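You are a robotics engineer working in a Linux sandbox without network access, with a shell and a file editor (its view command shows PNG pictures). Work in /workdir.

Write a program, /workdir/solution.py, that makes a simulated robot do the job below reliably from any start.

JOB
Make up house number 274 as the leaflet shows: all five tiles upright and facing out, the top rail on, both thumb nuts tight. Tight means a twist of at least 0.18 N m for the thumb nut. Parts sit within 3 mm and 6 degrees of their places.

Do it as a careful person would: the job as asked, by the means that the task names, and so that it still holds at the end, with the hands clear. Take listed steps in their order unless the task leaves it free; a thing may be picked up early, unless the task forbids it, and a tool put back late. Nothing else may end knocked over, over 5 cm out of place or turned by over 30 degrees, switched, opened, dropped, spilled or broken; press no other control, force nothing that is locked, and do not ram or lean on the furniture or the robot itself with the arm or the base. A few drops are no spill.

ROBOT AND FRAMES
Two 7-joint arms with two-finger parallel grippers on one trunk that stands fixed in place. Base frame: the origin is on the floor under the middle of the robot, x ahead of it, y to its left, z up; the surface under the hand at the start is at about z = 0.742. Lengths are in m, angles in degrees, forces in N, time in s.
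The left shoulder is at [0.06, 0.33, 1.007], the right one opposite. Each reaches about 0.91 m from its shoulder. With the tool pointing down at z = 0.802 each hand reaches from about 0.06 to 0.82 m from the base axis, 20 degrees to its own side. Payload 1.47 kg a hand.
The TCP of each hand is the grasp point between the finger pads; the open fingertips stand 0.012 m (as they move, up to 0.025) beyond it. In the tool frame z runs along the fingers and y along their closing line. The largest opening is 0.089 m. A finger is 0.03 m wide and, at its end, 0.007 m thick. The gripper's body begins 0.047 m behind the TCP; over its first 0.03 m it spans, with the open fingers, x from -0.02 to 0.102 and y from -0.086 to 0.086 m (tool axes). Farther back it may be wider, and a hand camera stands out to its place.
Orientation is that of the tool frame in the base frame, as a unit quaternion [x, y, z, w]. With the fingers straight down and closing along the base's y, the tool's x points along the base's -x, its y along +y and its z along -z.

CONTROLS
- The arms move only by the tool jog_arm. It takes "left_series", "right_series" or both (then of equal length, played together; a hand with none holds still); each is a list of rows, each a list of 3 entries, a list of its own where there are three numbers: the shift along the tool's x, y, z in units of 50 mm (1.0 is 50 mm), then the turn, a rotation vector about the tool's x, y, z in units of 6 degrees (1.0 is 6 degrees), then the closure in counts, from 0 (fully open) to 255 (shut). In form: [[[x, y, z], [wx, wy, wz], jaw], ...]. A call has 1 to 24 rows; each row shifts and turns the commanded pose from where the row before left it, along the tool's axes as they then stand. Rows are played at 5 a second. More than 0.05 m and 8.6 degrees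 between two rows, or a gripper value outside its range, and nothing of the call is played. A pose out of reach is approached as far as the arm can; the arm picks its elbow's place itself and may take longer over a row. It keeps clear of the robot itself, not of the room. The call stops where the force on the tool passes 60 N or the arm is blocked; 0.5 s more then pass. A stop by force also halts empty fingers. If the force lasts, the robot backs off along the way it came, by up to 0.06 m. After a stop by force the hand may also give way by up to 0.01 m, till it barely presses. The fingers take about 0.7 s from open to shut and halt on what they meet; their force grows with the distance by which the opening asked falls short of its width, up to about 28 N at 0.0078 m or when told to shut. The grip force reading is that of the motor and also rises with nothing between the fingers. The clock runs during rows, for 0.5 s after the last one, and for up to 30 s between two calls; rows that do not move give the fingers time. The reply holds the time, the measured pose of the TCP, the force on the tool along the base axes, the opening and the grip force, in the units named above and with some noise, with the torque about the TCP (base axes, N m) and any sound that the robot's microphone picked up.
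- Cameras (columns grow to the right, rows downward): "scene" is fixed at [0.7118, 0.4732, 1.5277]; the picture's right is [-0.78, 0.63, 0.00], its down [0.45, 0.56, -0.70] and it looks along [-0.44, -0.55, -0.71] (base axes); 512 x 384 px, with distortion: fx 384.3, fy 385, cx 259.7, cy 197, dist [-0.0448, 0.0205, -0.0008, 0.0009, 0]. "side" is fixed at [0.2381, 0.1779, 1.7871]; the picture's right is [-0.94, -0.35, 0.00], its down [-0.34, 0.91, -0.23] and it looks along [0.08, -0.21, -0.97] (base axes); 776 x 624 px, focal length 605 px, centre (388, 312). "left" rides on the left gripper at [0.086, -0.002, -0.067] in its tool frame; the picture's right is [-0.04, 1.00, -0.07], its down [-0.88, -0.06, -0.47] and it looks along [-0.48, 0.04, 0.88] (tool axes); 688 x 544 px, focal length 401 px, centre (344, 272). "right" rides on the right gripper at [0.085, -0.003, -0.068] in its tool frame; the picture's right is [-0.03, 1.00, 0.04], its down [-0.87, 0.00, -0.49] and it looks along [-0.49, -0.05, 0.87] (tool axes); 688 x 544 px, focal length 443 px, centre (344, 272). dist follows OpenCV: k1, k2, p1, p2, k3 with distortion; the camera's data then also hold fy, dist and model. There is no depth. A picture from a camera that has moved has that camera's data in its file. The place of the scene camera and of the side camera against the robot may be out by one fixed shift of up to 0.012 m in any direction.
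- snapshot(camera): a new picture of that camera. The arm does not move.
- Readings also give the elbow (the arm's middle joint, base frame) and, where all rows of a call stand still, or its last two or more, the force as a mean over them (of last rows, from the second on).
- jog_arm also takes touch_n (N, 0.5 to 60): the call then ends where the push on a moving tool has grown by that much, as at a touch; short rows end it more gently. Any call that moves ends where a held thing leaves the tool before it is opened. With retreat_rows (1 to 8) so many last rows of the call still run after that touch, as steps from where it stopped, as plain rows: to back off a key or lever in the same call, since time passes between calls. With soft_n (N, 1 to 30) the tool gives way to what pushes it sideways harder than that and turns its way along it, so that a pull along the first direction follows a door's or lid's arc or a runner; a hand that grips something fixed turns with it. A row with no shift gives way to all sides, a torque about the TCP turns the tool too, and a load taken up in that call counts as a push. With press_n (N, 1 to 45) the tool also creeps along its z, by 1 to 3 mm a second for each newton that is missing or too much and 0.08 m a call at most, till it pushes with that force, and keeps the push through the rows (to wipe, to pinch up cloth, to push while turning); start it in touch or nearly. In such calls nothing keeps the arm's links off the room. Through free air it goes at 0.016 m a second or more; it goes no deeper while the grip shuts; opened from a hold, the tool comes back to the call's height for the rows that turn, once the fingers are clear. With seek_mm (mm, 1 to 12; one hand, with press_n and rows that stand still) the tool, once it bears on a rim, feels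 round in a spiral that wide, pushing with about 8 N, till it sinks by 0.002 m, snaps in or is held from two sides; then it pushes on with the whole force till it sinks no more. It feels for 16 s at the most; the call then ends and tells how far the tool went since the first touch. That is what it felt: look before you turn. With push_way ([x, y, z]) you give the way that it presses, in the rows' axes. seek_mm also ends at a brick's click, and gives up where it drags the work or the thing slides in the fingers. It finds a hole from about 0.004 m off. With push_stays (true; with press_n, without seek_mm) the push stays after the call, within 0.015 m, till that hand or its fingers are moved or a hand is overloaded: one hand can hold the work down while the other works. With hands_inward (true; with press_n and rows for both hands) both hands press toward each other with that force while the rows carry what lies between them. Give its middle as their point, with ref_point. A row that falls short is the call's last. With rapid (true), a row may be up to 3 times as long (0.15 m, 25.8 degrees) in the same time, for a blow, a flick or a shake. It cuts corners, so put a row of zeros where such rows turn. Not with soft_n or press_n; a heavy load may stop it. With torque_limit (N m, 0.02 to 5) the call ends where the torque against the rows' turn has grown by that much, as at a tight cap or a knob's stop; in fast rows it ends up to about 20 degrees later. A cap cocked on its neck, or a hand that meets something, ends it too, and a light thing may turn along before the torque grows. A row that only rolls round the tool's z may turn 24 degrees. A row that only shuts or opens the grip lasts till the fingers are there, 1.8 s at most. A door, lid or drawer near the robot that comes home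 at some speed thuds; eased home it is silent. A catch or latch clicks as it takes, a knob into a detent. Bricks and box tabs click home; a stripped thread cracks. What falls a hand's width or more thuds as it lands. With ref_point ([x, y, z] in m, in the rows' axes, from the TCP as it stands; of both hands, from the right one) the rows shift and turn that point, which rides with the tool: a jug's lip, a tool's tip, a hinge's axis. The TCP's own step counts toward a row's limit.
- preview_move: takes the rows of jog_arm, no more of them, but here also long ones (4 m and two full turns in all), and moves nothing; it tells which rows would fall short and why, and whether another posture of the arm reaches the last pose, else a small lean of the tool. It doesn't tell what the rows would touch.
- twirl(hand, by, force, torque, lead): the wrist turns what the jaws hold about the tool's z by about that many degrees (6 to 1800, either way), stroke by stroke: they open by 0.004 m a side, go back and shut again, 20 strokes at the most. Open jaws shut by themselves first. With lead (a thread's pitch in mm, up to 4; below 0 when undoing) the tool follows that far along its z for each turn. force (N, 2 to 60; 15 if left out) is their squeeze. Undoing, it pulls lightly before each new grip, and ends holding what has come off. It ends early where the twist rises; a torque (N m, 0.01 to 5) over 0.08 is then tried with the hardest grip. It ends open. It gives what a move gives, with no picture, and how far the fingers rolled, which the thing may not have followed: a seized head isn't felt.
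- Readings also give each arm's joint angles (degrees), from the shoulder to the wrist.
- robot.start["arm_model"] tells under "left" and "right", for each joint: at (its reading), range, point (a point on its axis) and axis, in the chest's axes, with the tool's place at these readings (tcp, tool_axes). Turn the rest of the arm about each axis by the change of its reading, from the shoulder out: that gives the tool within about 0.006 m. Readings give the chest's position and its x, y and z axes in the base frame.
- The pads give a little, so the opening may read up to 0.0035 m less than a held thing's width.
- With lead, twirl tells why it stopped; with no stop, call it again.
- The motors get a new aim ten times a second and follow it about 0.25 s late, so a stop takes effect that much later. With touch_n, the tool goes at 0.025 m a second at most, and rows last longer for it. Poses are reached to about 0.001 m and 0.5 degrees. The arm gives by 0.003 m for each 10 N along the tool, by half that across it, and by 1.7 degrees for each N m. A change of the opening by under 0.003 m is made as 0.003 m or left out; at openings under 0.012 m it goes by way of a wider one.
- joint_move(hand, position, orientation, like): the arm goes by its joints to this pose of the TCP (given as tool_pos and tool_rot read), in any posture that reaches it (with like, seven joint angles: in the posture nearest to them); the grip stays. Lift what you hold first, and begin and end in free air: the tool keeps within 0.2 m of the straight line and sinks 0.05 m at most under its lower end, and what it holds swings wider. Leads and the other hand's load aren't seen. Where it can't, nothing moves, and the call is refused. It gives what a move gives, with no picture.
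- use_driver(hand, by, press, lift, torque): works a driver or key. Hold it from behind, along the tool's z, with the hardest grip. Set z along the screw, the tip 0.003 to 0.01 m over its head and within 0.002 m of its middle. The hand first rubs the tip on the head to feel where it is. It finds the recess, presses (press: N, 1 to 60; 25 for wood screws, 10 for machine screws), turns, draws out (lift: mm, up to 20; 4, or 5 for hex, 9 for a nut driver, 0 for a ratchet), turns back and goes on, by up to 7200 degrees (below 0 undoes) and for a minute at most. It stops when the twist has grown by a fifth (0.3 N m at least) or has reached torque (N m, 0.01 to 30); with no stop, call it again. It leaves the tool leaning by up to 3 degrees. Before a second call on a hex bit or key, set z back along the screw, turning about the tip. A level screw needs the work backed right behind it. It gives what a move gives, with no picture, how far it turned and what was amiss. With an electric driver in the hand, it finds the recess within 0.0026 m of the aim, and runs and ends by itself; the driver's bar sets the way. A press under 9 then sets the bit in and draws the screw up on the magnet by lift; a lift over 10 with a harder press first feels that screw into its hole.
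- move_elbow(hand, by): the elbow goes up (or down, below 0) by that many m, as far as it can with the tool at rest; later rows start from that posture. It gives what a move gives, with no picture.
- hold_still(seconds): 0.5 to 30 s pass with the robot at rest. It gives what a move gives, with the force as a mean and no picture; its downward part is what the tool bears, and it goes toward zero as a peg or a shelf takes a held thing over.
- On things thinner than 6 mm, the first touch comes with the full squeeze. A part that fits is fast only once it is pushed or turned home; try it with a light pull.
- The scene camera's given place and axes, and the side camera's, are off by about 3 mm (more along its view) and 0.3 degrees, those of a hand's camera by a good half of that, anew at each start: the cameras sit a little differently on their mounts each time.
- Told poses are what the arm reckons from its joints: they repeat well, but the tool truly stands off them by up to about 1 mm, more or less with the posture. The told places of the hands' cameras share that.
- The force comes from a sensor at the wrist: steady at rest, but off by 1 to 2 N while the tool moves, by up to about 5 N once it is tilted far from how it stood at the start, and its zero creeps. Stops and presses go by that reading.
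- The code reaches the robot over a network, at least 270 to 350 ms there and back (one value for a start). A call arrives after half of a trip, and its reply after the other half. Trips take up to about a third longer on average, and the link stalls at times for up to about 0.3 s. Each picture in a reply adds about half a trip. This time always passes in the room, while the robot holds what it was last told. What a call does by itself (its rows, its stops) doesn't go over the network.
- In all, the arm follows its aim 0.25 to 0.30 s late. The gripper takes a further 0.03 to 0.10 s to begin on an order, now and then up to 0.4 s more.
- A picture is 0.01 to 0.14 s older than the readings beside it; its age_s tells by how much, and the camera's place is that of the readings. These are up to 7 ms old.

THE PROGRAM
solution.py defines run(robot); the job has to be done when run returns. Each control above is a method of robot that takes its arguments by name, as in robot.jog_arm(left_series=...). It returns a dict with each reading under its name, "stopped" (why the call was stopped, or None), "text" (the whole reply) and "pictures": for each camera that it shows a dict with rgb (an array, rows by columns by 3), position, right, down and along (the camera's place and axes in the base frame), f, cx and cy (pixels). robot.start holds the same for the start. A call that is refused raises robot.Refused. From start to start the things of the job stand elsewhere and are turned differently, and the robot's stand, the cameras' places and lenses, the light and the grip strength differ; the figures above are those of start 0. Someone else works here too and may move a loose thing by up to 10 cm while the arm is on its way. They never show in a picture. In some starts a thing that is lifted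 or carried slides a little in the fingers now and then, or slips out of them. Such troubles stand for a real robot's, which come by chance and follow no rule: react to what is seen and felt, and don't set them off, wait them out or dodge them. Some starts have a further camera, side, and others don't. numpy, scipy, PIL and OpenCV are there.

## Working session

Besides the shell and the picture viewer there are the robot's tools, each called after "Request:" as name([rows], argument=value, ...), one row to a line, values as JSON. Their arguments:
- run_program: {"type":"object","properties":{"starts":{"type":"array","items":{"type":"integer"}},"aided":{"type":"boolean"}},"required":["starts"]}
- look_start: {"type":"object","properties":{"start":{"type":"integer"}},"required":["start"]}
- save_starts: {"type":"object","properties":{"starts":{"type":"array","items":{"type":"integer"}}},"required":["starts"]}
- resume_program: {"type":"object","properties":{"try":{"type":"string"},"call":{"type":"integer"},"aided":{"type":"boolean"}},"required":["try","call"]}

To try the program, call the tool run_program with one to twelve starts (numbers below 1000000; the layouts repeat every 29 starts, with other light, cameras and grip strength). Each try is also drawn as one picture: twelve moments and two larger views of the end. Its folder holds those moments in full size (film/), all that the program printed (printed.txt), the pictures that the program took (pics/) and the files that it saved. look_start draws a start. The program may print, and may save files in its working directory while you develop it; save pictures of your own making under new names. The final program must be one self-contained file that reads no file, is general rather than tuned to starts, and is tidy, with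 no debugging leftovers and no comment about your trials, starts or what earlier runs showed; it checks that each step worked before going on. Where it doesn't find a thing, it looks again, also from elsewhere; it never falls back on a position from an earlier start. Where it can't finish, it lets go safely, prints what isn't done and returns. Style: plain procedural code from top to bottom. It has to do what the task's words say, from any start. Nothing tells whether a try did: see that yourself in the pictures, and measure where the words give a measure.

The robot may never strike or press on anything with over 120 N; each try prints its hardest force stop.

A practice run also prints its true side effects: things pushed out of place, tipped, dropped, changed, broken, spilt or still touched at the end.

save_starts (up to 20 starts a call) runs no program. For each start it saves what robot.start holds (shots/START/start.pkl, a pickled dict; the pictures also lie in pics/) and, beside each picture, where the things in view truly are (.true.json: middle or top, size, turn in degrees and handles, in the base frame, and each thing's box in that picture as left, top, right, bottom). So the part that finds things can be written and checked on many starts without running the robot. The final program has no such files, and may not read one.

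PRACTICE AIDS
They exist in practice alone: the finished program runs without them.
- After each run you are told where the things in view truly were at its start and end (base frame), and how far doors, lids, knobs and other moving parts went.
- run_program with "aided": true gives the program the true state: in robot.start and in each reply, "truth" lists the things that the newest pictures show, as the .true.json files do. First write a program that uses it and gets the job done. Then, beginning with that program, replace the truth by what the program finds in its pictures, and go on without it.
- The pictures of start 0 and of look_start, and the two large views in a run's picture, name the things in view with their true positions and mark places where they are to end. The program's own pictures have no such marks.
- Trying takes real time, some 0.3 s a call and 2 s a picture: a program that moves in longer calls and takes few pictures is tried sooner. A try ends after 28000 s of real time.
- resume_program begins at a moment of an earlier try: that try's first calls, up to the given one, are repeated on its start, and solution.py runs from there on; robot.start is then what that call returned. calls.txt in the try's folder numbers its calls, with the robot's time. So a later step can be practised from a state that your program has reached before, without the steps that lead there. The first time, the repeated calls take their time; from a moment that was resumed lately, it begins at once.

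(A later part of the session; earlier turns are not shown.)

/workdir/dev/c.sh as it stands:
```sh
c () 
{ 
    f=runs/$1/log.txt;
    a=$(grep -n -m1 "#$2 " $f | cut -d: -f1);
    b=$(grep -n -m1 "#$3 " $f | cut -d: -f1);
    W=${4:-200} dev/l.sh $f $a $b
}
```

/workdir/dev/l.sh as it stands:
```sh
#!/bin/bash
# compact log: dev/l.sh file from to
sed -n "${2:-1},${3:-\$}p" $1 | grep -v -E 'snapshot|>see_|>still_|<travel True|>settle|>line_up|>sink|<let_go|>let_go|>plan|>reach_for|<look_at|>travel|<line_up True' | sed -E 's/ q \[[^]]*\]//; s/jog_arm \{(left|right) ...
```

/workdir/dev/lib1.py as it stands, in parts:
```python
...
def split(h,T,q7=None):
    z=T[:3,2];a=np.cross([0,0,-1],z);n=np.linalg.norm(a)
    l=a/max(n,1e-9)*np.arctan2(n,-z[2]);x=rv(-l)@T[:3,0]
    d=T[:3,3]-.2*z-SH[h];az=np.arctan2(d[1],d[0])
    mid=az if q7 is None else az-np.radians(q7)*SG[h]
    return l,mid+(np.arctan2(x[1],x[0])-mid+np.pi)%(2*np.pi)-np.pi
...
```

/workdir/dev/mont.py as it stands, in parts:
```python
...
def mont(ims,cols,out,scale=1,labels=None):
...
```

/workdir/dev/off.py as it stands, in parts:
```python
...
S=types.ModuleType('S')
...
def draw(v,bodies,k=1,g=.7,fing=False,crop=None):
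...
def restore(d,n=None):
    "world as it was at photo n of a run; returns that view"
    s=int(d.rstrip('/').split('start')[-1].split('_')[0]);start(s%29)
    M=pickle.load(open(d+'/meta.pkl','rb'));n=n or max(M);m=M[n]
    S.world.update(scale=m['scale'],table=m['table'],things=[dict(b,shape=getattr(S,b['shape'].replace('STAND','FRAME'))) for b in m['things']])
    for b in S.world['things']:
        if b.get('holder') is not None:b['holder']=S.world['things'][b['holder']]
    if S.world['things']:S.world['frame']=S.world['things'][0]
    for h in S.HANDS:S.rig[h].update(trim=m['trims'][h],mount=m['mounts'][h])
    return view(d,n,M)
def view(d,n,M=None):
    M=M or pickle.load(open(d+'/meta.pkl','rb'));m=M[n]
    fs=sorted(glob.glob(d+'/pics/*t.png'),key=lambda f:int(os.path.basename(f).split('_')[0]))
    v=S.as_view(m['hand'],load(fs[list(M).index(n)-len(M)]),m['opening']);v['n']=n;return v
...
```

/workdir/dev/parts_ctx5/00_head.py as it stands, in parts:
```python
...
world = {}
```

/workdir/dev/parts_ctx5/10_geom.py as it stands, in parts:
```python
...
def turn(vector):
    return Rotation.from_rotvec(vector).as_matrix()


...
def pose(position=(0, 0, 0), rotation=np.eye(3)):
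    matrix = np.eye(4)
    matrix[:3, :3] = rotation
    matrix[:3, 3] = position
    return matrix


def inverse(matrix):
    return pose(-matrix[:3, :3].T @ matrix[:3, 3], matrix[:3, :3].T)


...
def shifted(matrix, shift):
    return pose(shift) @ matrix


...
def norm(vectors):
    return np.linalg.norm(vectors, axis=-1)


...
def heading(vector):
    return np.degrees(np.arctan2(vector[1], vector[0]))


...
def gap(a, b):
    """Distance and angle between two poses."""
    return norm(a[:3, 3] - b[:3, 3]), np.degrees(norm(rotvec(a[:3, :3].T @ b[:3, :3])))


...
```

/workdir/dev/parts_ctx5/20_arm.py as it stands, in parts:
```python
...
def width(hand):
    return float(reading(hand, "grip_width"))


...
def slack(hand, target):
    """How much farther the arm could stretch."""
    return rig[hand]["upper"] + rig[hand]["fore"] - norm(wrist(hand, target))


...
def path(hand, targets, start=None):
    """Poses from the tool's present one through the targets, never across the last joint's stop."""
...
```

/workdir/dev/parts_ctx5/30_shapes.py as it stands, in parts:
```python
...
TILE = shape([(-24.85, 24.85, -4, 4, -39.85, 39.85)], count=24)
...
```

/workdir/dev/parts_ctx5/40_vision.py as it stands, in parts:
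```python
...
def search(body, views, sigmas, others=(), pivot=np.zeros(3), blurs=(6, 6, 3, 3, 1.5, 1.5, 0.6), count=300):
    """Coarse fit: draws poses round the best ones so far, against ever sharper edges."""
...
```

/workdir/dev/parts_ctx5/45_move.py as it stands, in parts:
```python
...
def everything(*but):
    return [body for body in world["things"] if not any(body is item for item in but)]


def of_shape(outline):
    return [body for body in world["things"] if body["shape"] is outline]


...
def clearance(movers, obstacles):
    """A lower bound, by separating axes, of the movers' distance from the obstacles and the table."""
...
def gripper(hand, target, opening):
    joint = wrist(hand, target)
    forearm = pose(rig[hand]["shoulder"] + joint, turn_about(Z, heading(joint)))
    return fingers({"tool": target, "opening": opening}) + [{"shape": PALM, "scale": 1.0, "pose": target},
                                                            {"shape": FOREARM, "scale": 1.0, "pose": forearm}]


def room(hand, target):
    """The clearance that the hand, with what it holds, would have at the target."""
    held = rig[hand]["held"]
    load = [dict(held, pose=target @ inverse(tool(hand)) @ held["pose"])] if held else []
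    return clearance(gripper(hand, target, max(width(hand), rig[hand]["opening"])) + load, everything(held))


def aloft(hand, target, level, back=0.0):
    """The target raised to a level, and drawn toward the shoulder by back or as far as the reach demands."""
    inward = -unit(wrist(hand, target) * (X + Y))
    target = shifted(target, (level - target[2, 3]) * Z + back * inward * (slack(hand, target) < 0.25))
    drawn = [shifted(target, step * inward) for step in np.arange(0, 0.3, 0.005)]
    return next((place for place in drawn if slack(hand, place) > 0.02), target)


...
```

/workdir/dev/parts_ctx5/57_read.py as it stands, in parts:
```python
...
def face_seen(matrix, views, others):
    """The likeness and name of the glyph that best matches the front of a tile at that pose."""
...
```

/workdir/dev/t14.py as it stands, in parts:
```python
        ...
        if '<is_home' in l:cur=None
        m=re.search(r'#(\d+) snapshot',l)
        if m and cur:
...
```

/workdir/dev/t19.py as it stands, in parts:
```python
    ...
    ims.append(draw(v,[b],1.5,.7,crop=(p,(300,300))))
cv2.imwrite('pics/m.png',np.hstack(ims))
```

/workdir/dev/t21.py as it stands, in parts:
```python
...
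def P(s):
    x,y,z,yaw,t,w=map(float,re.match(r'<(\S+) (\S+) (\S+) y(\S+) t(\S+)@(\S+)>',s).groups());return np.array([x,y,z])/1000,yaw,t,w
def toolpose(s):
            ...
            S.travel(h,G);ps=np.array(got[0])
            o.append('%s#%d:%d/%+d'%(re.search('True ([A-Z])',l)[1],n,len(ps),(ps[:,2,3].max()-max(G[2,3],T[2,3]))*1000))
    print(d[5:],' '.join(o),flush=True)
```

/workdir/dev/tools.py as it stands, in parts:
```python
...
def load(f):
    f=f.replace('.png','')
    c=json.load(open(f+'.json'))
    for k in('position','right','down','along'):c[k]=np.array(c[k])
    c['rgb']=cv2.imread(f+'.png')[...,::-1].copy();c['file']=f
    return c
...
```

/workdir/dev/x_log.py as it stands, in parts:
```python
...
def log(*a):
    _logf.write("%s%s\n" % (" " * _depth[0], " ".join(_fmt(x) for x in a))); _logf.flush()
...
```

```bash
cd /workdir && cat >> dev/t21.py <<'E'
E
python3 - <<'E'
import re
s=open('/workdir/dev/t21.py').read()
s=s.replace("            o.append(","""            if os.environ.get('V') and ps[:,2,3].max()-max(G[2,3],T[2,3])>.1:
                ends=[(e,S.room(h,e)-.002) for e in (T,G)];print(d,n,'free',[round(f*1000,1) for _,f in ends]);top=G[2,3]
                R=[[]]+[[S.shifted(T,.05*S.world['frame']['pose'][:3,1]+r*S.Z)] for r in (.01,.04,.08)]+[[S.aloft(h,e,top+r,0) for e,_ in ends] for r in (0,.04,.08,.14)]
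                for r in R:
                    pp=S.path(h,r+[G]);v=[S.room(h,s)-min(.02,*(f+.25*S.gap(s,e)[0] for e,f in ends)) for s in pp];k=int(np.argmin(v))
                    mv=S.gripper(h,pp[k],S.width(h))+[dict(b,pose=pp[k]@S.inverse(T)@b['pose'])]
                    w=min((S.clearance([m],[t]),a,c) for a,m in enumerate(mv) for c,t in enumerate(S.everything(b)))
                    print('  ',k,len(pp),round(v[k]*1000,1),round(S.room(h,pp[k])*1000,1),w[1:],'slack',round(min(S.slack(h,s) for s in pp),3),pp[k][:3,3],round(S.heading(pp[k][:3,0])))
            o.append(""")
open('/workdir/dev/t21.py','w').write(s)
E
V=1 python3 dev/t21.py 030_start20;V=1 python3 dev/t21.py 030_start6; V=1 python3 dev/t21.py 029_start300
```

```text
runs/030_start20 42 free [np.float64(16.6), np.float64(7.7)]
   2 28 -15.6 4.4 (4, 4) slack 0.168 [ 0.34  -0.095  0.869] 86
   28 31 -2.8 8.5 (4, 0) slack 0.168 [ 0.561 -0.219  0.934] -74
   0 31 -3.0 17.0 (4, 4) slack 0.168 [ 0.328 -0.08   0.872] 103
   1 32 -4.1 15.9 (4, 4) slack 0.168 [ 0.341 -0.079  0.902] 103
   29 33 -2.9 6.1 (4, 0) slack 0.168 [ 0.567 -0.225  0.937] -81
   0 35 -1.4 18.6 (4, 4) slack 0.152 [ 0.316 -0.081  0.882] 103
   0 37 -1.4 18.6 (4, 4) slack 0.133 [ 0.316 -0.081  0.882] 103
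   0 40 -1.4 18.6 (4, 4) slack 0.101 [ 0.316 -0.081  0.88 ] 103
runs/030_start20 125 free [np.float64(17.4), np.float64(17.2)]
   0 9 -12.2 7.8 (4, 5) slack 0.172 [ 0.347 -0.154  0.867] 103
   9 11 -5.3 14.7 (4, 4) slack 0.172 [ 0.563 -0.27   0.932] 96
   9 11 -3.1 16.9 (4, 4) slack 0.172 [ 0.563 -0.27   0.935] 96
   1 12 -2.0 18.0 (4, 5) slack 0.172 [ 0.356 -0.143  0.903] 103
   10 14 -0.6 19.4 (4, 4) slack 0.172 [ 0.562 -0.271  0.937] 96
   0 16 -0.6 19.4 (4, 5) slack 0.156 [ 0.332 -0.145  0.882] 103
   0 18 -0.6 19.4 (4, 5) slack 0.137 [ 0.332 -0.145  0.882] 103
   0 21 -0.6 19.4 (4, 5) slack 0.104 [ 0.332 -0.145  0.88 ] 103
030_start20 T#42:47/+280 T#80:36/+0 T#103:35/+0 T#125:27/+280 T#192:32/+4 T#219:11/+5 T#256:11/+40
runs/030_start6 45 free [np.float64(18.8), np.float64(8.4)]
   5 7 -3.0 9.6 (4, 0) slack 0.081 [0.586 0.036 0.926] -86
   2 8 -6.5 13.5 (4, 11) slack 0.081 [0.466 0.038 0.86 ] -80
   6 8 -2.4 10.5 (4, 0) slack 0.081 [0.584 0.037 0.927] -86
   7 9 -2.2 10.5 (4, 0) slack 0.081 [0.584 0.037 0.932] -86
   8 12 -1.0 12.0 (4, 0) slack 0.081 [0.582 0.036 0.933] -86
   12 14 -0.5 10.4 (4, 0) slack 0.067 [0.601 0.037 0.943] -87
   14 16 -0.0 11.7 (4, 0) slack 0.052 [0.601 0.037 0.946] -87
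   0 18 1.6 21.6 (4, 10) slack 0.024 [0.416 0.035 0.869] -80
030_start6 T#45:18/+140 T#130:31/+0 T#151:13/+0 T#256:34/+40 T#278:36/+40 T#322:36/+40
runs/029_start300 93 free [np.float64(17.7), np.float64(8.1)]
   5 7 -2.6 9.8 (4, 0) slack 0.045 [ 0.78  -0.021  0.93 ] -50
   6 8 -3.0 10.0 (4, 0) slack 0.045 [ 0.78  -0.023  0.928] -50
   6 8 -1.3 11.4 (4, 0) slack 0.045 [ 0.78  -0.023  0.931] -50
   7 9 -1.1 11.4 (4, 0) slack 0.045 [ 0.78  -0.023  0.936] -50
   0 11 -0.3 19.7 (4, 10) slack 0.045 [ 0.679 -0.164  0.877] -57
   11 13 -0.4 10.2 (4, 0) slack 0.039 [ 0.789 -0.008  0.946] -49
   0 14 -0.3 19.7 (4, 10) slack 0.03 [ 0.679 -0.164  0.877] -57
   0 18 -0.3 19.7 (4, 10) slack 0.022 [ 0.679 -0.164  0.875] -57
029_start300 T#44:8/+0 T#68:27/+0 T#93:21/+200 T#113:16/+40 T#137:36/+79 T#159:14/+40 T#181:35/+40 R#205:13/+40 N#253:16/+0 N#335:10/+0
```

```bash
cd /workdir && source dev/c.sh; c 030_start11 337 353 230; grep -n "likeliest_place TILE\|inspect" runs/030_start11/log.txt | tail -8 | cut -c1-200
```

```text
#337 move_elbow {hand=right by=0.2} <447.1 -159.8 914.9 y114.5 t30.0@24> w88.8 F [0.1, -0.4, 1.1] T [0.02, 0.09, 0.04] right hand out of reach, approached as far as the arm can: row 1
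<inspect True TILE4<510.9 -121.8 803.1 y86.3 t0.9@-19> fit0.89
<find_again None TILE4<510.9 -121.8 803.1 y86.3 t0.9@-19> fit0.89
<plan  TILE4<510.9 -121.8 803.1 y86.3 t0.9@-19> fit0.89
>take TILE4<510.9 -121.8 803.1 y86.3 t0.9@-19> fit0.89 
#339 j24} <307.7 -422.6 1115.9 y3.3 t5.3@22> w88.8 F [-0.1, -0.6, 0.5] T [0.08, 0.0, 0.01] 
#340 j6} <278.3 -478.5 1116.0 y-20.4 t0.2@-55> w88.8 F [0.2, -0.4, 0.7] T [0.05, 0.04, 0.0] 
#341 move_elbow {hand=right by=0.2} <278.6 -478.4 1115.9 y-20.3 t0.1@-100> w88.8 F [-0.1, -0.6, 0.8] T [0.09, -0.02, -0.01] right hand out of reach, approached as far as the arm can: row 1
#342 joint_move {hand=right position=[0.2798, -0.4798, 1.117] like=[-20, -42, 0, 126, 0, 95..7] orientation=[0.9848, -0.1736, 0, 0]} <279.4 -479.6 1116.7 y-20.0 t0.2@-145> w88.8 F [0.1, -0.4, 0.9] T [0.07, 0.01, 0.01] 
#343 j24} <510.1 -126.6 991.7 y87.4 t39.8@85> w17.6 F [-0.3, -0.4, 1.4] T [-0.07, -0.03, -0.01] 
#344 j3} <509.8 -126.2 902.5 y87.3 t39.8@85> w17.6 F [-0.2, -0.4, 1.1] T [-0.05, -0.04, -0.01] 
<still_there True TILE4<510.7 -121.7 803.3 y86.5 t0.9@-19> fit0.85
#346 j5 touch_n=6} <509.7 -125.9 880.1 y87.2 t39.8@85> w17.6 F [-0.4, -0.4, 1.1] T [-0.05, -0.05, -0.02] 
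<still_there True TILE4<510.6 -121.8 803.5 y86.5 t0.9@-18> fit0.85
#348 j7 touch_n=6} <509.8 -125.7 847.7 y87.3 t39.8@85> w17.6 F [-0.3, -0.4, 1.2] T [-0.06, -0.03, -0.02] 
<still_there True TILE4<510.5 -121.6 803.7 y86.4 t0.9@-18> fit0.79
#350 j1} <509.8 -125.7 847.8 y87.3 t39.8@85> w17.6 F [-0.2, -0.4, 1.2] T [-0.05, -0.03, -0.02] 
<reach_for True TILE4<510.5 -121.6 803.7 y86.4 t0.9@-18> fit0.79
#351 j2} <510.2 -125.7 848.0 y87.5 t39.8@85> w10.4 F [1.7, -0.6, 1.8] T [-0.04, -0.11, 0.05] 
#352 j9} <509.5 -126.3 922.3 y87.2 t39.8@85> w7.6 F [-0.2, -0.4, 0.7] T [-0.06, -0.03, -0.02] 
<take True TILE4<510.4 -122.2 878.0 y86.2 t0.8@-18> fit0.79
<plan  TILE4<510.4 -122.2 878.0 y86.2 t0.8@-18> fit0.79
>take TILE4<510.4 -122.2 878.0 y86.2 t0.8@-18> fit0.79 
>meet TILE4<510.4 -122.2 878.0 y86.2 t0.8@-18> fit0.79 
#353 j24} <425.8 -71.8 926.4 y-38.7 t51.7@89> w7.6 F [-0.3, -0.7, 1.3] T [-0.15, -0.07, -0.04] 
708:  >likeliest_place TILE4<397.3 -158.2 904.0 y34.5 t17.7@-168> fit0.59 [view236, view238, view240, view242, view246, view248..8]   [t616 r871]
709:  <likeliest_place TILE<457.7 -50.5 752.3 y-1.4 t87.2@-92> fit0.79 TILE4<397.3 -158.2 904.0 y34.5 t17.7@-168> fit0.59
710:  >inspect TILE4<457.7 -50.5 752.3 y-1.4 t87.2@-92> fit0.59   [t616 r946]
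724:  <inspect True TILE4<458.7 -51.2 752.2 y-3.5 t89.7@-93> fit0.83
921:  >likeliest_place TILE4<509.9 -122.8 804.1 y-93.5 t0.0@-163> fit0.73 [view314, view316, view318, view320, view324, view326..8]   [t834 r1172]
922:  <likeliest_place TILE<510.9 -121.4 804.2 y-93.5 t0.0@-163> fit0.91 TILE4<509.9 -122.8 804.1 y-93.5 t0.0@-163> fit0.73
923:  >inspect TILE4<510.9 -121.4 804.2 y-93.5 t0.0@-163> fit0.73   [t834 r1173]
941:  <inspect True TILE4<510.9 -121.8 803.1 y86.3 t0.9@-19> fit0.89
```

```bash
cd /workdir && cat parts/57_read.py; sed -n 710,724p runs/030_start11/log.txt | grep snapshot; grep -n "inspect\|snapshot" runs/030_start7/log.txt | grep -A2 ">inspect" | cut -c1-150
```

```text
# ---------------------------------------------------------------- reading the tiles

FACES = ("sprig", "1", "2", "4", "5", "7", "9")
# The ink on the middle of each face, in cells of 3 mm.
GLYPHS = """
............ ............ ............ ............ ............ ............ ............
............ ............ ............ ............ ............ ............ ............
.....+#-.... ............ ............ ............ ............ ............ ............
..-++##++-.. .....-++.... ..-+++#+-... .......+#-.. ...++++++... ..-+++++++-. ...-++++-...
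..+####+##.. ...-+##+.... ..-+..-##-.. ......+##-.. ...######... ..-#######.. ..-##..##...
..+######+.. ...--+#+.... ..-+...+#+.. .....-+##-.. ...+........ ..-+....++.. ..+#+..+#+..
..-######+.. .....+#+.... .......+#+.. .....+-##-.. ...+........ ..--....#-.. ..##+..+#+..
..+#+#####.. .....+#+.... .......##+.. ....-+.##-.. ...+........ .......++... ..##+..+##..
..-++####+.. .....+#+.... ......-##-.. ...-+..##-.. ...#++++-... .......#-... ..+#+..-##..
....-##+.... .....+#+.... ......+#-... ...+-..##-.. ...-..-##-.. ......+#.... ..-##+-+##..
.....-+..... .....+#+.... .....+#-.... ..-+...##-.. .......+#+.. ......#+.... ....-+-+##..
.--...-...-- .....+#+.... ....++...... ..##+++###-. .......-##.. .....+#-.... .......+#+..
.++-..-.-++. .....+#+.... ...++....... ..+++++##+-. ..-....-##.. ....-#+..... ..--...+#+..
.-++-.-.++-. .....+#+.... ..-#++++++.. .......##-.. ..+-...+#+.. ....+#-..... ..+-..-##...
..-++.--++.. ...--##+--.. ..+#######.. .......##-.. ..++--+#+... ....#+...... ..-#--+#-...
...++--++-.. ...-------.. ............ ............ ..------.... ....--...... ...----.....
....----.... ............ ............ ............ ............ ............ ............
...----....- ............ ...--......- ...--....... ............ ...--....... ............
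""".split()


def face_seen(matrix, views, others):
    """The likeness and name of the glyph that best matches the front of a tile at that pose."""
    grid = np.stack(np.meshgrid(np.arange(-21.5, 22), -4.2, np.arange(33.5, -27, -1)), -1)[0].transpose(1, 0, 2)
    spots = apply(matrix, grid * MM * world["scale"])
    best = (0.0, "")
    for view in views:
        slant = unit(matrix[:3, 3] - camera(view)[:3, 3]) @ matrix[:3, 1]
        if slant > 0.25 and in_sight(view, spots[6:-6:6, 6:-6:6].reshape(-1, 3), others).mean() > 0.9:
            patch = blurred(sample(tones(view), project(view, spots))[..., 1], 1.2)
            patch /= np.percentile(patch, 88, axis=1, keepdims=True)
            for index, name in enumerate(FACES):
                glyph = np.float32([["#+-.".index(cell) for cell in row] for row in GLYPHS[index::len(FACES)]])
                likeness = cv2.matchTemplate(patch, cv2.resize(glyph, None, fx=3, fy=3), cv2.TM_CCOEFF_NORMED).max()
                best = max(best, (float(likeness), name))
    return best


def read_tile(tile, views):
    """Names a tile's face if a picture shows it clearly, and turns its pose so that the face is its front."""
    sides = [(*face_seen(matrix, views, everything(tile)), matrix) for matrix in (tile["pose"], half_turned(tile["pose"]))]
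    likeness, name, matrix = max(sides, key=lambda side: side[0])
    if likeness > 0.8:
        tile.update(face=name, pose=matrix)


def read_tiles(views):
    """Looks at both sides of the holders, then at single tiles, till the five tiles of the number are known."""
    tiles, holders = of_shape(TILE), of_shape(HOLDER)
    for bodies, height, distance in ((holders, 50, 0.3), (holders, 50, 0.26), (tiles, 0, 0.2)):
        for body, side in itertools.product(bodies, (1, -1)):
            unread = [tile for tile in tiles if "face" not in tile and (body is tile or body is tile["holder"])]
            if unread:
                views.append(look_at(on_part(body, 0, 0, height)[:3, 3], unit(side * body["pose"][:3, 1] + Z), distance))
                if not still_there(unread[0]["holder"], views[-1:]):
                    find_again(unread[0]["holder"])
            for tile in unread:
                read_tile(tile, views)
            faces = [tile.get("face") for tile in tiles]
            if all(faces.count(face) >= NUMBER.count(face) for face in NUMBER):
                return
        find_again(holders[0])
    raise RuntimeError("the five tiles of the number were not all recognised")


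    #254 snapshot {camera=left} 
    #257 snapshot {camera=left} 
270:  >inspect TILEsprig<543.2 -123.3 768.8 y178.3 t89.4@87> fit0.68   [t236 r467]
276:    #93 snapshot {camera=left} 
286:    #97 snapshot {camera=right} 
--
459:  >inspect TILE2<445.7 -349.8 813.3 y103.4 t0.5@73> fit0.61   [t408 r756]
468:    #156 snapshot {camera=right} 
474:    #158 snapshot {camera=right} 
--
715:  >inspect TILE4<482.6 -224.1 759.3 y-169.5 t89.5@-79> fit0.67   [t626 r1053]
721:    #248 snapshot {camera=left} 
731:    #252 snapshot {camera=right} 
```

```bash
cd /workdir && cat parts/40_vision.py
```

```text
# ---------------------------------------------------------------- pictures

def camera_pose(picture):
    axes = np.column_stack([picture["right"], picture["down"], picture["along"]])
    return pose(picture["position"], Rotation.from_matrix(axes).as_matrix())


def as_view(hand, picture, opening):
    return {"hand": hand, "rgb": np.asarray(picture["rgb"], np.uint8), "f": picture["f"], "opening": opening,
            "centre": np.array([picture["cx"], picture["cy"]]) - 0.5,
            "tool": camera_pose(picture) @ inverse(rig[hand]["mount"])}


def photo(hand):
    return as_view(hand, call("snapshot", camera=hand)["pictures"][hand], width(hand))


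def mount(hand):
    return rig[hand]["mount"] @ rig[hand]["trim"]


def camera(view):
    return view["tool"] @ mount(view["hand"])


def project(view, points):
    local = apply(inverse(camera(view)), points)
    return view["centre"] + view["f"] * local[..., :2] / np.maximum(local[..., 2:], 1e-3)


def sample(image, pixels):
    pixels = np.clip(pixels, -9, 9999).astype(np.float32)
    return np.concatenate([cv2.remap(image, pixels[row:row + 30000], None, cv2.INTER_LINEAR, None, cv2.BORDER_REPLICATE)
                           for row in range(0, len(pixels), 30000)])


def in_picture(view, pixels, border=5):
    return ((pixels > border) & (pixels < np.array(view["rgb"].shape[1::-1]) - 1 - border)).all(-1)


def blurred(image, sigma):
    return cv2.GaussianBlur(image, (0, 0), sigma)


def tones(view):
    """The picture with its dark tones spread, so that edges on black parts count too."""
    if "tones" not in view:
        view["tones"] = blurred(np.sqrt(view["rgb"].astype(np.float32) + 6), 0.7)
    return view["tones"]


def placement(body):
    """Takes the points of a body's shape into the base frame."""
    return body["pose"] @ np.diag([body.get("scale", world["scale"])] * 3 + [1])


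def fingers(view):
    """Both fingers as they stand in a view; y points away from the grip and z ends at the tip."""
    place = np.array([0, view["opening"] / 2, tip_reach(view["opening"])])
    return [{"shape": FINGER, "scale": 1.0, "pose": view["tool"] @ pose(rotation=turn_about(Z, half)) @ pose(place)}
            for half in (0, 180)]


def hidden(points, eye, bodies):
    """Which points a body screens from the eye."""
    screened = np.zeros(len(points), bool)
    for body in bodies:
        to_body = np.linalg.inv(placement(body))
        start = apply(to_body, points).T.copy()
        rate = 1 / (apply(to_body, eye)[:, None] - start + 1e-12)
        for box in body["shape"]["boxes"]:
            low, high = (box[:, :1] + 0.1 * MM - start) * rate, (box[:, 1:] - 0.1 * MM - start) * rate
            screened |= np.minimum(low, high).max(0, initial=0) < np.maximum(low, high).min(0, initial=1)
    return screened


def in_sight(view, points, bodies=()):
    return in_picture(view, project(view, points)) & ~hidden(points, camera(view)[:3, 3], [*bodies, *fingers(view)])


def edges_in_view(body, view, others=(), crowded=False):
    """Points of the shape on edges that the view shows, their normals in the picture and their edges' numbers."""
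    eye = camera(view)[:3, 3]
    skip = int(np.clip(norm(body["pose"][:3, 3] - eye) / 0.12, 1, 3)) if len(body["shape"]["edges"]) > 600 else 1
    edges, numbers = body["shape"]["edges"][::skip], body["shape"]["numbers"][::skip]
    points = apply(placement(body), edges[:, 0])
    tangents, first, second = (edges[:, k] @ body["pose"][:3, :3].T for k in (1, 2, 3))
    sight = unit(eye - points)
    facing = ((first * sight).sum(1) >= 0).astype(int) + ((second * sight).sum(1) >= 0)
    keep = (facing > 0) & (np.abs((tangents * sight).sum(1)) < 0.97) & in_picture(view, project(view, points))
    keep[keep] = in_sight(view, points[keep], [body, *(item for item in others if item is not body)])
    pixels = project(view, points[keep])
    normals = unit(project(view, points[keep] + MM * tangents[keep]) - pixels)[:, ::-1] * [1, -1]
    clear = np.ones(len(pixels), bool)
    if not crowded and len(pixels):
        i, j = cKDTree(pixels).query_pairs(4.5, output_type="ndarray").T
        apart = np.abs(((pixels[i] - pixels[j]) * normals[i]).sum(1))
        clash = (np.abs((normals[i] * normals[j]).sum(1)) > 0.995) & (apart > 0.4) & (apart < 3)
        clear[np.r_[i[clash], j[clash]]] = False
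        clear |= facing[keep] == 1
    return edges[keep, 0][clear], normals[clear], numbers[keep][clear]


def nearest_edges(view, pixels, normals, radius):
    """How far along each normal the picture has an edge (pixels), and how clear it is (0 to 1)."""
    steps = np.arange(-radius - 1, radius + 1.01, 0.5)
    line = pixels[:, None] + steps[:, None] * normals[:, None]
    tangents = (normals[:, ::-1] * [1, -1])[:, None]
    profile = sum(sample(tones(view), line + k * tangents) for k in (-2, -1, 0, 1, 2)) / 5
    slope = norm(profile[:, 2:] - profile[:, :-2])
    before, middle, after = slope[:, :-2], slope[:, 1:-1], slope[:, 2:]
    merit = np.sqrt(middle) * np.exp(-0.5 * (steps[2:-2] / (0.8 * radius)) ** 2) * (middle >= before) * (middle > after)
    best = np.arange(len(pixels)), merit.argmax(1)
    before, middle, after = before[best], middle[best], after[best]
    offsets = steps[2:-2][best[1]] + np.clip(0.25 * (before - after) / np.minimum(before - 2 * middle + after, -1e-6), -1, 1)
    return offsets, (merit[best] > 0) * middle ** 2 / (middle ** 2 + 0.3 ** 2)


# ---------------------------------------------------------------- fitting shapes to pictures

def spread(x, y, z, about_x, about_y, about_z):
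    """Uncertainty along and about a body's own axes, from mm and degrees."""
    return np.maximum(np.r_[np.array([x, y, z]) * MM, np.radians([about_x, about_y, about_z])], 1e-7)


def nudge(change, pivot=np.zeros(3)):
    return pose(change[:3] + pivot, turn(change[3:6])) @ pose(-pivot)


def edge_field(view, sigma):
    """Blurred strength of the picture's edges by their doubled direction."""
    if sigma not in view:
        dx, dy = (cv2.Sobel(tones(view), cv2.CV_32F, k, 1 - k, scale=0.125) for k in (1, 0))
        xx, yy, xy = (dx * dx).sum(2), (dy * dy).sum(2), (dx * dy).sum(2)
        power = xx + yy + 1e-9
        field = np.dstack([xx - yy, 2 * xy]) / (power + 0.6 * np.sqrt(power))[..., None]
        view[sigma] = blurred(field, sigma) * max(1.0, sigma / 1.5)
    return view[sigma]


def search(body, views, sigmas, others=(), pivot=np.zeros(3), blurs=(6, 6, 3, 3, 1.5, 1.5, 0.6), count=300):
    """Coarse fit: draws poses round the best ones so far, against ever sharper edges."""
    random = np.random.default_rng(0)
    start, mean, covariance = body["pose"], np.zeros(6), np.eye(6)
    for sigma in blurs:
        draws = mean + random.standard_normal((count, 6)) @ np.linalg.cholesky(covariance).T
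        draws[0] = mean
        turns = turn(draws[:, 3:] * sigmas[3:]).transpose(0, 2, 1)
        total, used = np.zeros(count), 1
        for view in views:
            local, normals, _ = edges_in_view(body, view, others, crowded=True)
            if len(local) < 8:
                continue
            local, (nx, ny) = local[::len(local) // 400 + 1], normals[::len(local) // 400 + 1].T
            points = (local * body.get("scale", world["scale"]) - pivot) @ turns + pivot + (draws * sigmas)[:, None, :3]
            field = sample(edge_field(view, sigma), project(view, apply(start, points)))
            total += np.maximum(field[..., 0] * (nx * nx - ny * ny) + field[..., 1] * 2 * nx * ny, 0).sum(1)
            used += len(local)
        best = draws[np.argsort(0.001 * (draws ** 2) @ (sigmas > 1e-6) - total / used)[:count // 12]]
        mean = best[:3].mean(0)
        covariance = (best - mean).T @ (best - mean) / len(best) + 0.05 * covariance
        body["pose"] = start @ nudge(mean * sigmas, pivot)


def edge_terms(body, view, seen, radius):
    """Offsets to the picture's edges, their weights, the points and the offsets' rates by those points.

    The points of one edge share its error in the model, so a long edge counts little more than a short one.
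    """
    local, normals, numbers = seen
    points = apply(placement(body), local)
    offsets, clarity = nearest_edges(view, project(view, points), normals, radius)
    seen_at = apply(inverse(camera(view)), points)
    rates = np.c_[normals, -(normals * seen_at[:, :2]).sum(1) / seen_at[:, 2]] * view["f"] / seen_at[:, 2:]
    shared = 0.15 ** 2 + (0.12 * MM * view["f"] / seen_at[:, 2]) ** 2
    weights = clarity / (1 + offsets ** 2 / (shared + (0.3 * radius) ** 2))
    weights /= 0.6 + shared * np.bincount(numbers, weights)[numbers]
    return offsets, weights, points, rates @ camera(view)[:3, :3].T


def twist_rates(points, rates, frame):
    return np.c_[rates @ frame[:3, :3], np.cross(points - frame[:3, 3], rates) @ frame[:3, :3]]


def refine(body, views, sigmas, others=(), pivot=np.zeros(3), radii=(4, 2.5, 2), expected=None):
    """Fine fit by least squares on the edges, held to the expected pose where the pictures say little."""
    anchor = (body["pose"] if expected is None else expected) @ pose(pivot)
    for radius in radii:
        sights = [(view, edges_in_view(body, view, others)) for view in views]
        for _ in range(3):
            centre = body["pose"] @ pose(pivot)
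            moved = inverse(anchor) @ centre
            matrix, pull = np.diag(sigmas ** -2.0), -np.r_[moved[:3, 3], rotvec(moved[:3, :3])] / sigmas ** 2
            for view, seen in sights:
                if len(seen[0]):
                    offsets, weights, points, rates = edge_terms(body, view, seen, radius)
                    slopes = twist_rates(points, rates, centre)
                    matrix += slopes.T * weights @ slopes
                    pull += slopes.T @ (weights * offsets)
            body["pose"] = body["pose"] @ nudge(np.linalg.solve(matrix, pull), pivot)


def agreement(body, views, others=()):
    """How well the pictures bear out a body's edges, from 0 to 1."""
    total, count = 0.0, 0
    for view in views:
        local, normals, _ = edges_in_view(body, view, others)
        if len(local):
            offsets, clarity = nearest_edges(view, project(view, apply(placement(body), local)), normals, 3)
            total += (clarity * np.exp(-0.5 * (offsets / 1.2) ** 2)).sum()
            count += len(local)
    return total / (count + 10)


def calibrate(bodies, views, radii=(5, 3, 2, 2)):
    """Fits the cameras' mounts, the parts' common scale and the table's height along with standing bodies.

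    The fingers tie each camera to its tool; each view's own pose may give a little.
    """
    sigmas = np.r_[0.05, 0.01, np.tile(spread(2, 2, 4, 0.2, 0.2, 0.2), 2),
                   np.tile(spread(9, 9, 0.1, 0.03, 0.03, 5), len(bodies)),
                   np.tile(spread(0.3, 0.3, 0.3, 0.04, 0.04, 0.04), len(views))]
    slots = np.arange(2, len(sigmas)).reshape(-1, 6)
    total = np.zeros(len(sigmas))
    for hand, slot in zip(HANDS, slots):
        total[slot] = np.r_[rig[hand]["trim"][:3, 3], rotvec(rig[hand]["trim"][:3, :3])]
    views = [dict(view, tones=tones(view)) for view in views]
    for radius in radii:
        sights = [[edges_in_view(body, view, world["things"]) for body in bodies + fingers(view)] for view in views]
        for _ in range(3):
            matrix, pull = np.diag(sigmas ** -2.0), -total / sigmas ** 2
            for view, view_slot, sight in zip(views, slots[2 + len(bodies):], sights):
                for index, (body, seen) in enumerate(zip(bodies + fingers(view), sight)):
                    if not len(seen[0]):
                        continue
                    offsets, weights, points, rates = edge_terms(body, view, seen, radius)
                    slopes, where = -twist_rates(points, rates, camera(view)), slots[HANDS.index(view["hand"])]
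                    if index < len(bodies):
                        slopes = np.c_[slopes, ((points - body["pose"][:3, 3]) * rates).sum(1), rates[:, 2],
                                       twist_rates(points, rates, body["pose"]), -twist_rates(points, rates, view["tool"])]
                        where = np.r_[where, 0, 1, slots[2 + index], view_slot]
                    matrix[np.ix_(where, where)] += slopes.T * weights @ slopes
                    pull[where] += slopes.T @ (weights * offsets)
            step = np.linalg.solve(matrix, pull)
            total += step
            world["scale"] *= 1 + step[0]
            world["table"] += step[1]
            for hand, slot in zip(HANDS, slots):
                rig[hand]["trim"] = rig[hand]["trim"] @ nudge(step[slot])
            for body, slot in zip(bodies, slots[2:]):
                body["pose"] = shifted(body["pose"] @ nudge(step[slot]), step[1] * Z)
            for view, slot in zip(views, slots[2 + len(bodies):]):
                view["tool"] = view["tool"] @ nudge(step[slot])


def trim_by_fingers(hand, views):
    """Shifts a camera's mount till both fingers stand where its pictures show them."""
    views = [view for view in views if view["hand"] == hand]
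    for step, sigma in ((1.2 * MM, 3), (0.3 * MM, 1.5)):
        shifts = step * np.array(list(itertools.product(range(-6, 7), range(-6, 7), range(-10, 11))))
        total = -0.2 * (norm(shifts) / (3 * MM)) ** 2
        field = sum(edge_field(view, sigma) for view in views) / len(views)
        for finger in fingers(views[0]):
            local, normals, _ = edges_in_view(finger, views[0])
            points = apply(placement(finger), local) - (shifts @ camera(views[0])[:3, :3].T)[:, None]
            nx, ny = normals.T
            total += (sample(field, project(views[0], points)) * np.c_[nx * nx - ny * ny, 2 * nx * ny]).sum((1, 2))
        rig[hand]["trim"] = rig[hand]["trim"] @ pose(shifts[total.argmax()])
```

```bash
cd /workdir && cat > dev/t22.py <<'E'
from off import *
import re
ims=[]
for d in sorted(glob.glob('runs/'+sys.argv[1]+'*')):
    L=open(d+'/log.txt').read().split('\n');M=pickle.load(open(d+'/meta.pkl','rb'));sn=[]
    for l in L:
        m=re.search(r'#(\d+) snapshot',l)
        if m:sn.append(int(m[1]))
        if '<inspect True TILE' in l:
            later=[k for k in M if k>sn[-1]];restore(d,later[0] if later else sn[-1]);V=[view(d,k,M) for k in sn[-2:]]
            p=np.array(list(map(float,re.search(r'<(\S+) (\S+) (\S+) y',l[l.index('TILE'):]).groups())))/1000
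            b=min(S.of_shape(S.TILE),key=lambda b:np.linalg.norm(b['pose'][:3,3]-p))
            print(d[5:],sn[-1],b['face'],'up %.1f'%-b['pose'][2,1],['%.2f%s'%S.face_seen(b['pose']@S.pose(rotation=S.turn(np.pi*a)),V,S.everything(b)) for a in (0*S.Z,S.Z,S.X,S.Y)])
            ims.append(draw(V[0],[],1,.6,False,(p,(300,300))))
mont(ims,5,'pics/m.png',.8)
E
python3 dev/t22.py 030
```

```text
030_start11 74 sprig up -1.0 ['0.00', '0.00sprig', '0.254', '0.00']
030_start11 169 2 up -0.0 ['0.962', '0.274', '0.00', '0.00']
030_start11 257 4 up -1.0 ['0.00', '0.224', '0.07sprig', '0.00']
030_start11 338 4 up -0.0 ['0.974', '0.00', '0.00', '0.541']
030_start20 71 sprig up 0.0 ['0.98sprig', '0.174', '0.02sprig', '0.492']
030_start20 152 2 up 1.0 ['0.972', '0.00', '0.00', '0.597']
030_start20 247 4 up -0.0 ['0.984', '0.00', '0.00', '0.541']
030_start23 74 sprig up -0.0 ['0.97sprig', '0.20sprig', '0.00', '0.00']
030_start23 185 2 up 0.0 ['0.972', '0.121', '0.00', '0.00']
030_start23 271 4 up 1.0 ['0.984', '0.00', '0.00', '0.571']
030_start25 70 sprig up 1.0 ['0.94sprig', '0.00', '0.00', '0.521']
030_start25 166 2 up -1.0 ['0.00', '0.112', '0.284', '0.00']
030_start25 250 4 up -1.0 ['0.00', '0.36sprig', '0.101', '0.00']
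030_start6 180 2 up 0.0 ['0.96sprig', '0.00', '0.114', '0.452']
030_start6 245 2 up 0.0 ['0.97sprig', '0.00', '0.00', '0.472']
030_start6 309 4 up 0.0 ['0.984', '0.00', '0.00', '0.00']
030_start7 97 sprig up -0.8 ['0.00', '0.114', '0.00', '0.00']
030_start7 158 2 up 0.0 ['0.972', '0.025', '0.00', '0.607']
030_start7 252 4 up 1.0 ['0.964', '0.00', '0.00', '0.571']
```

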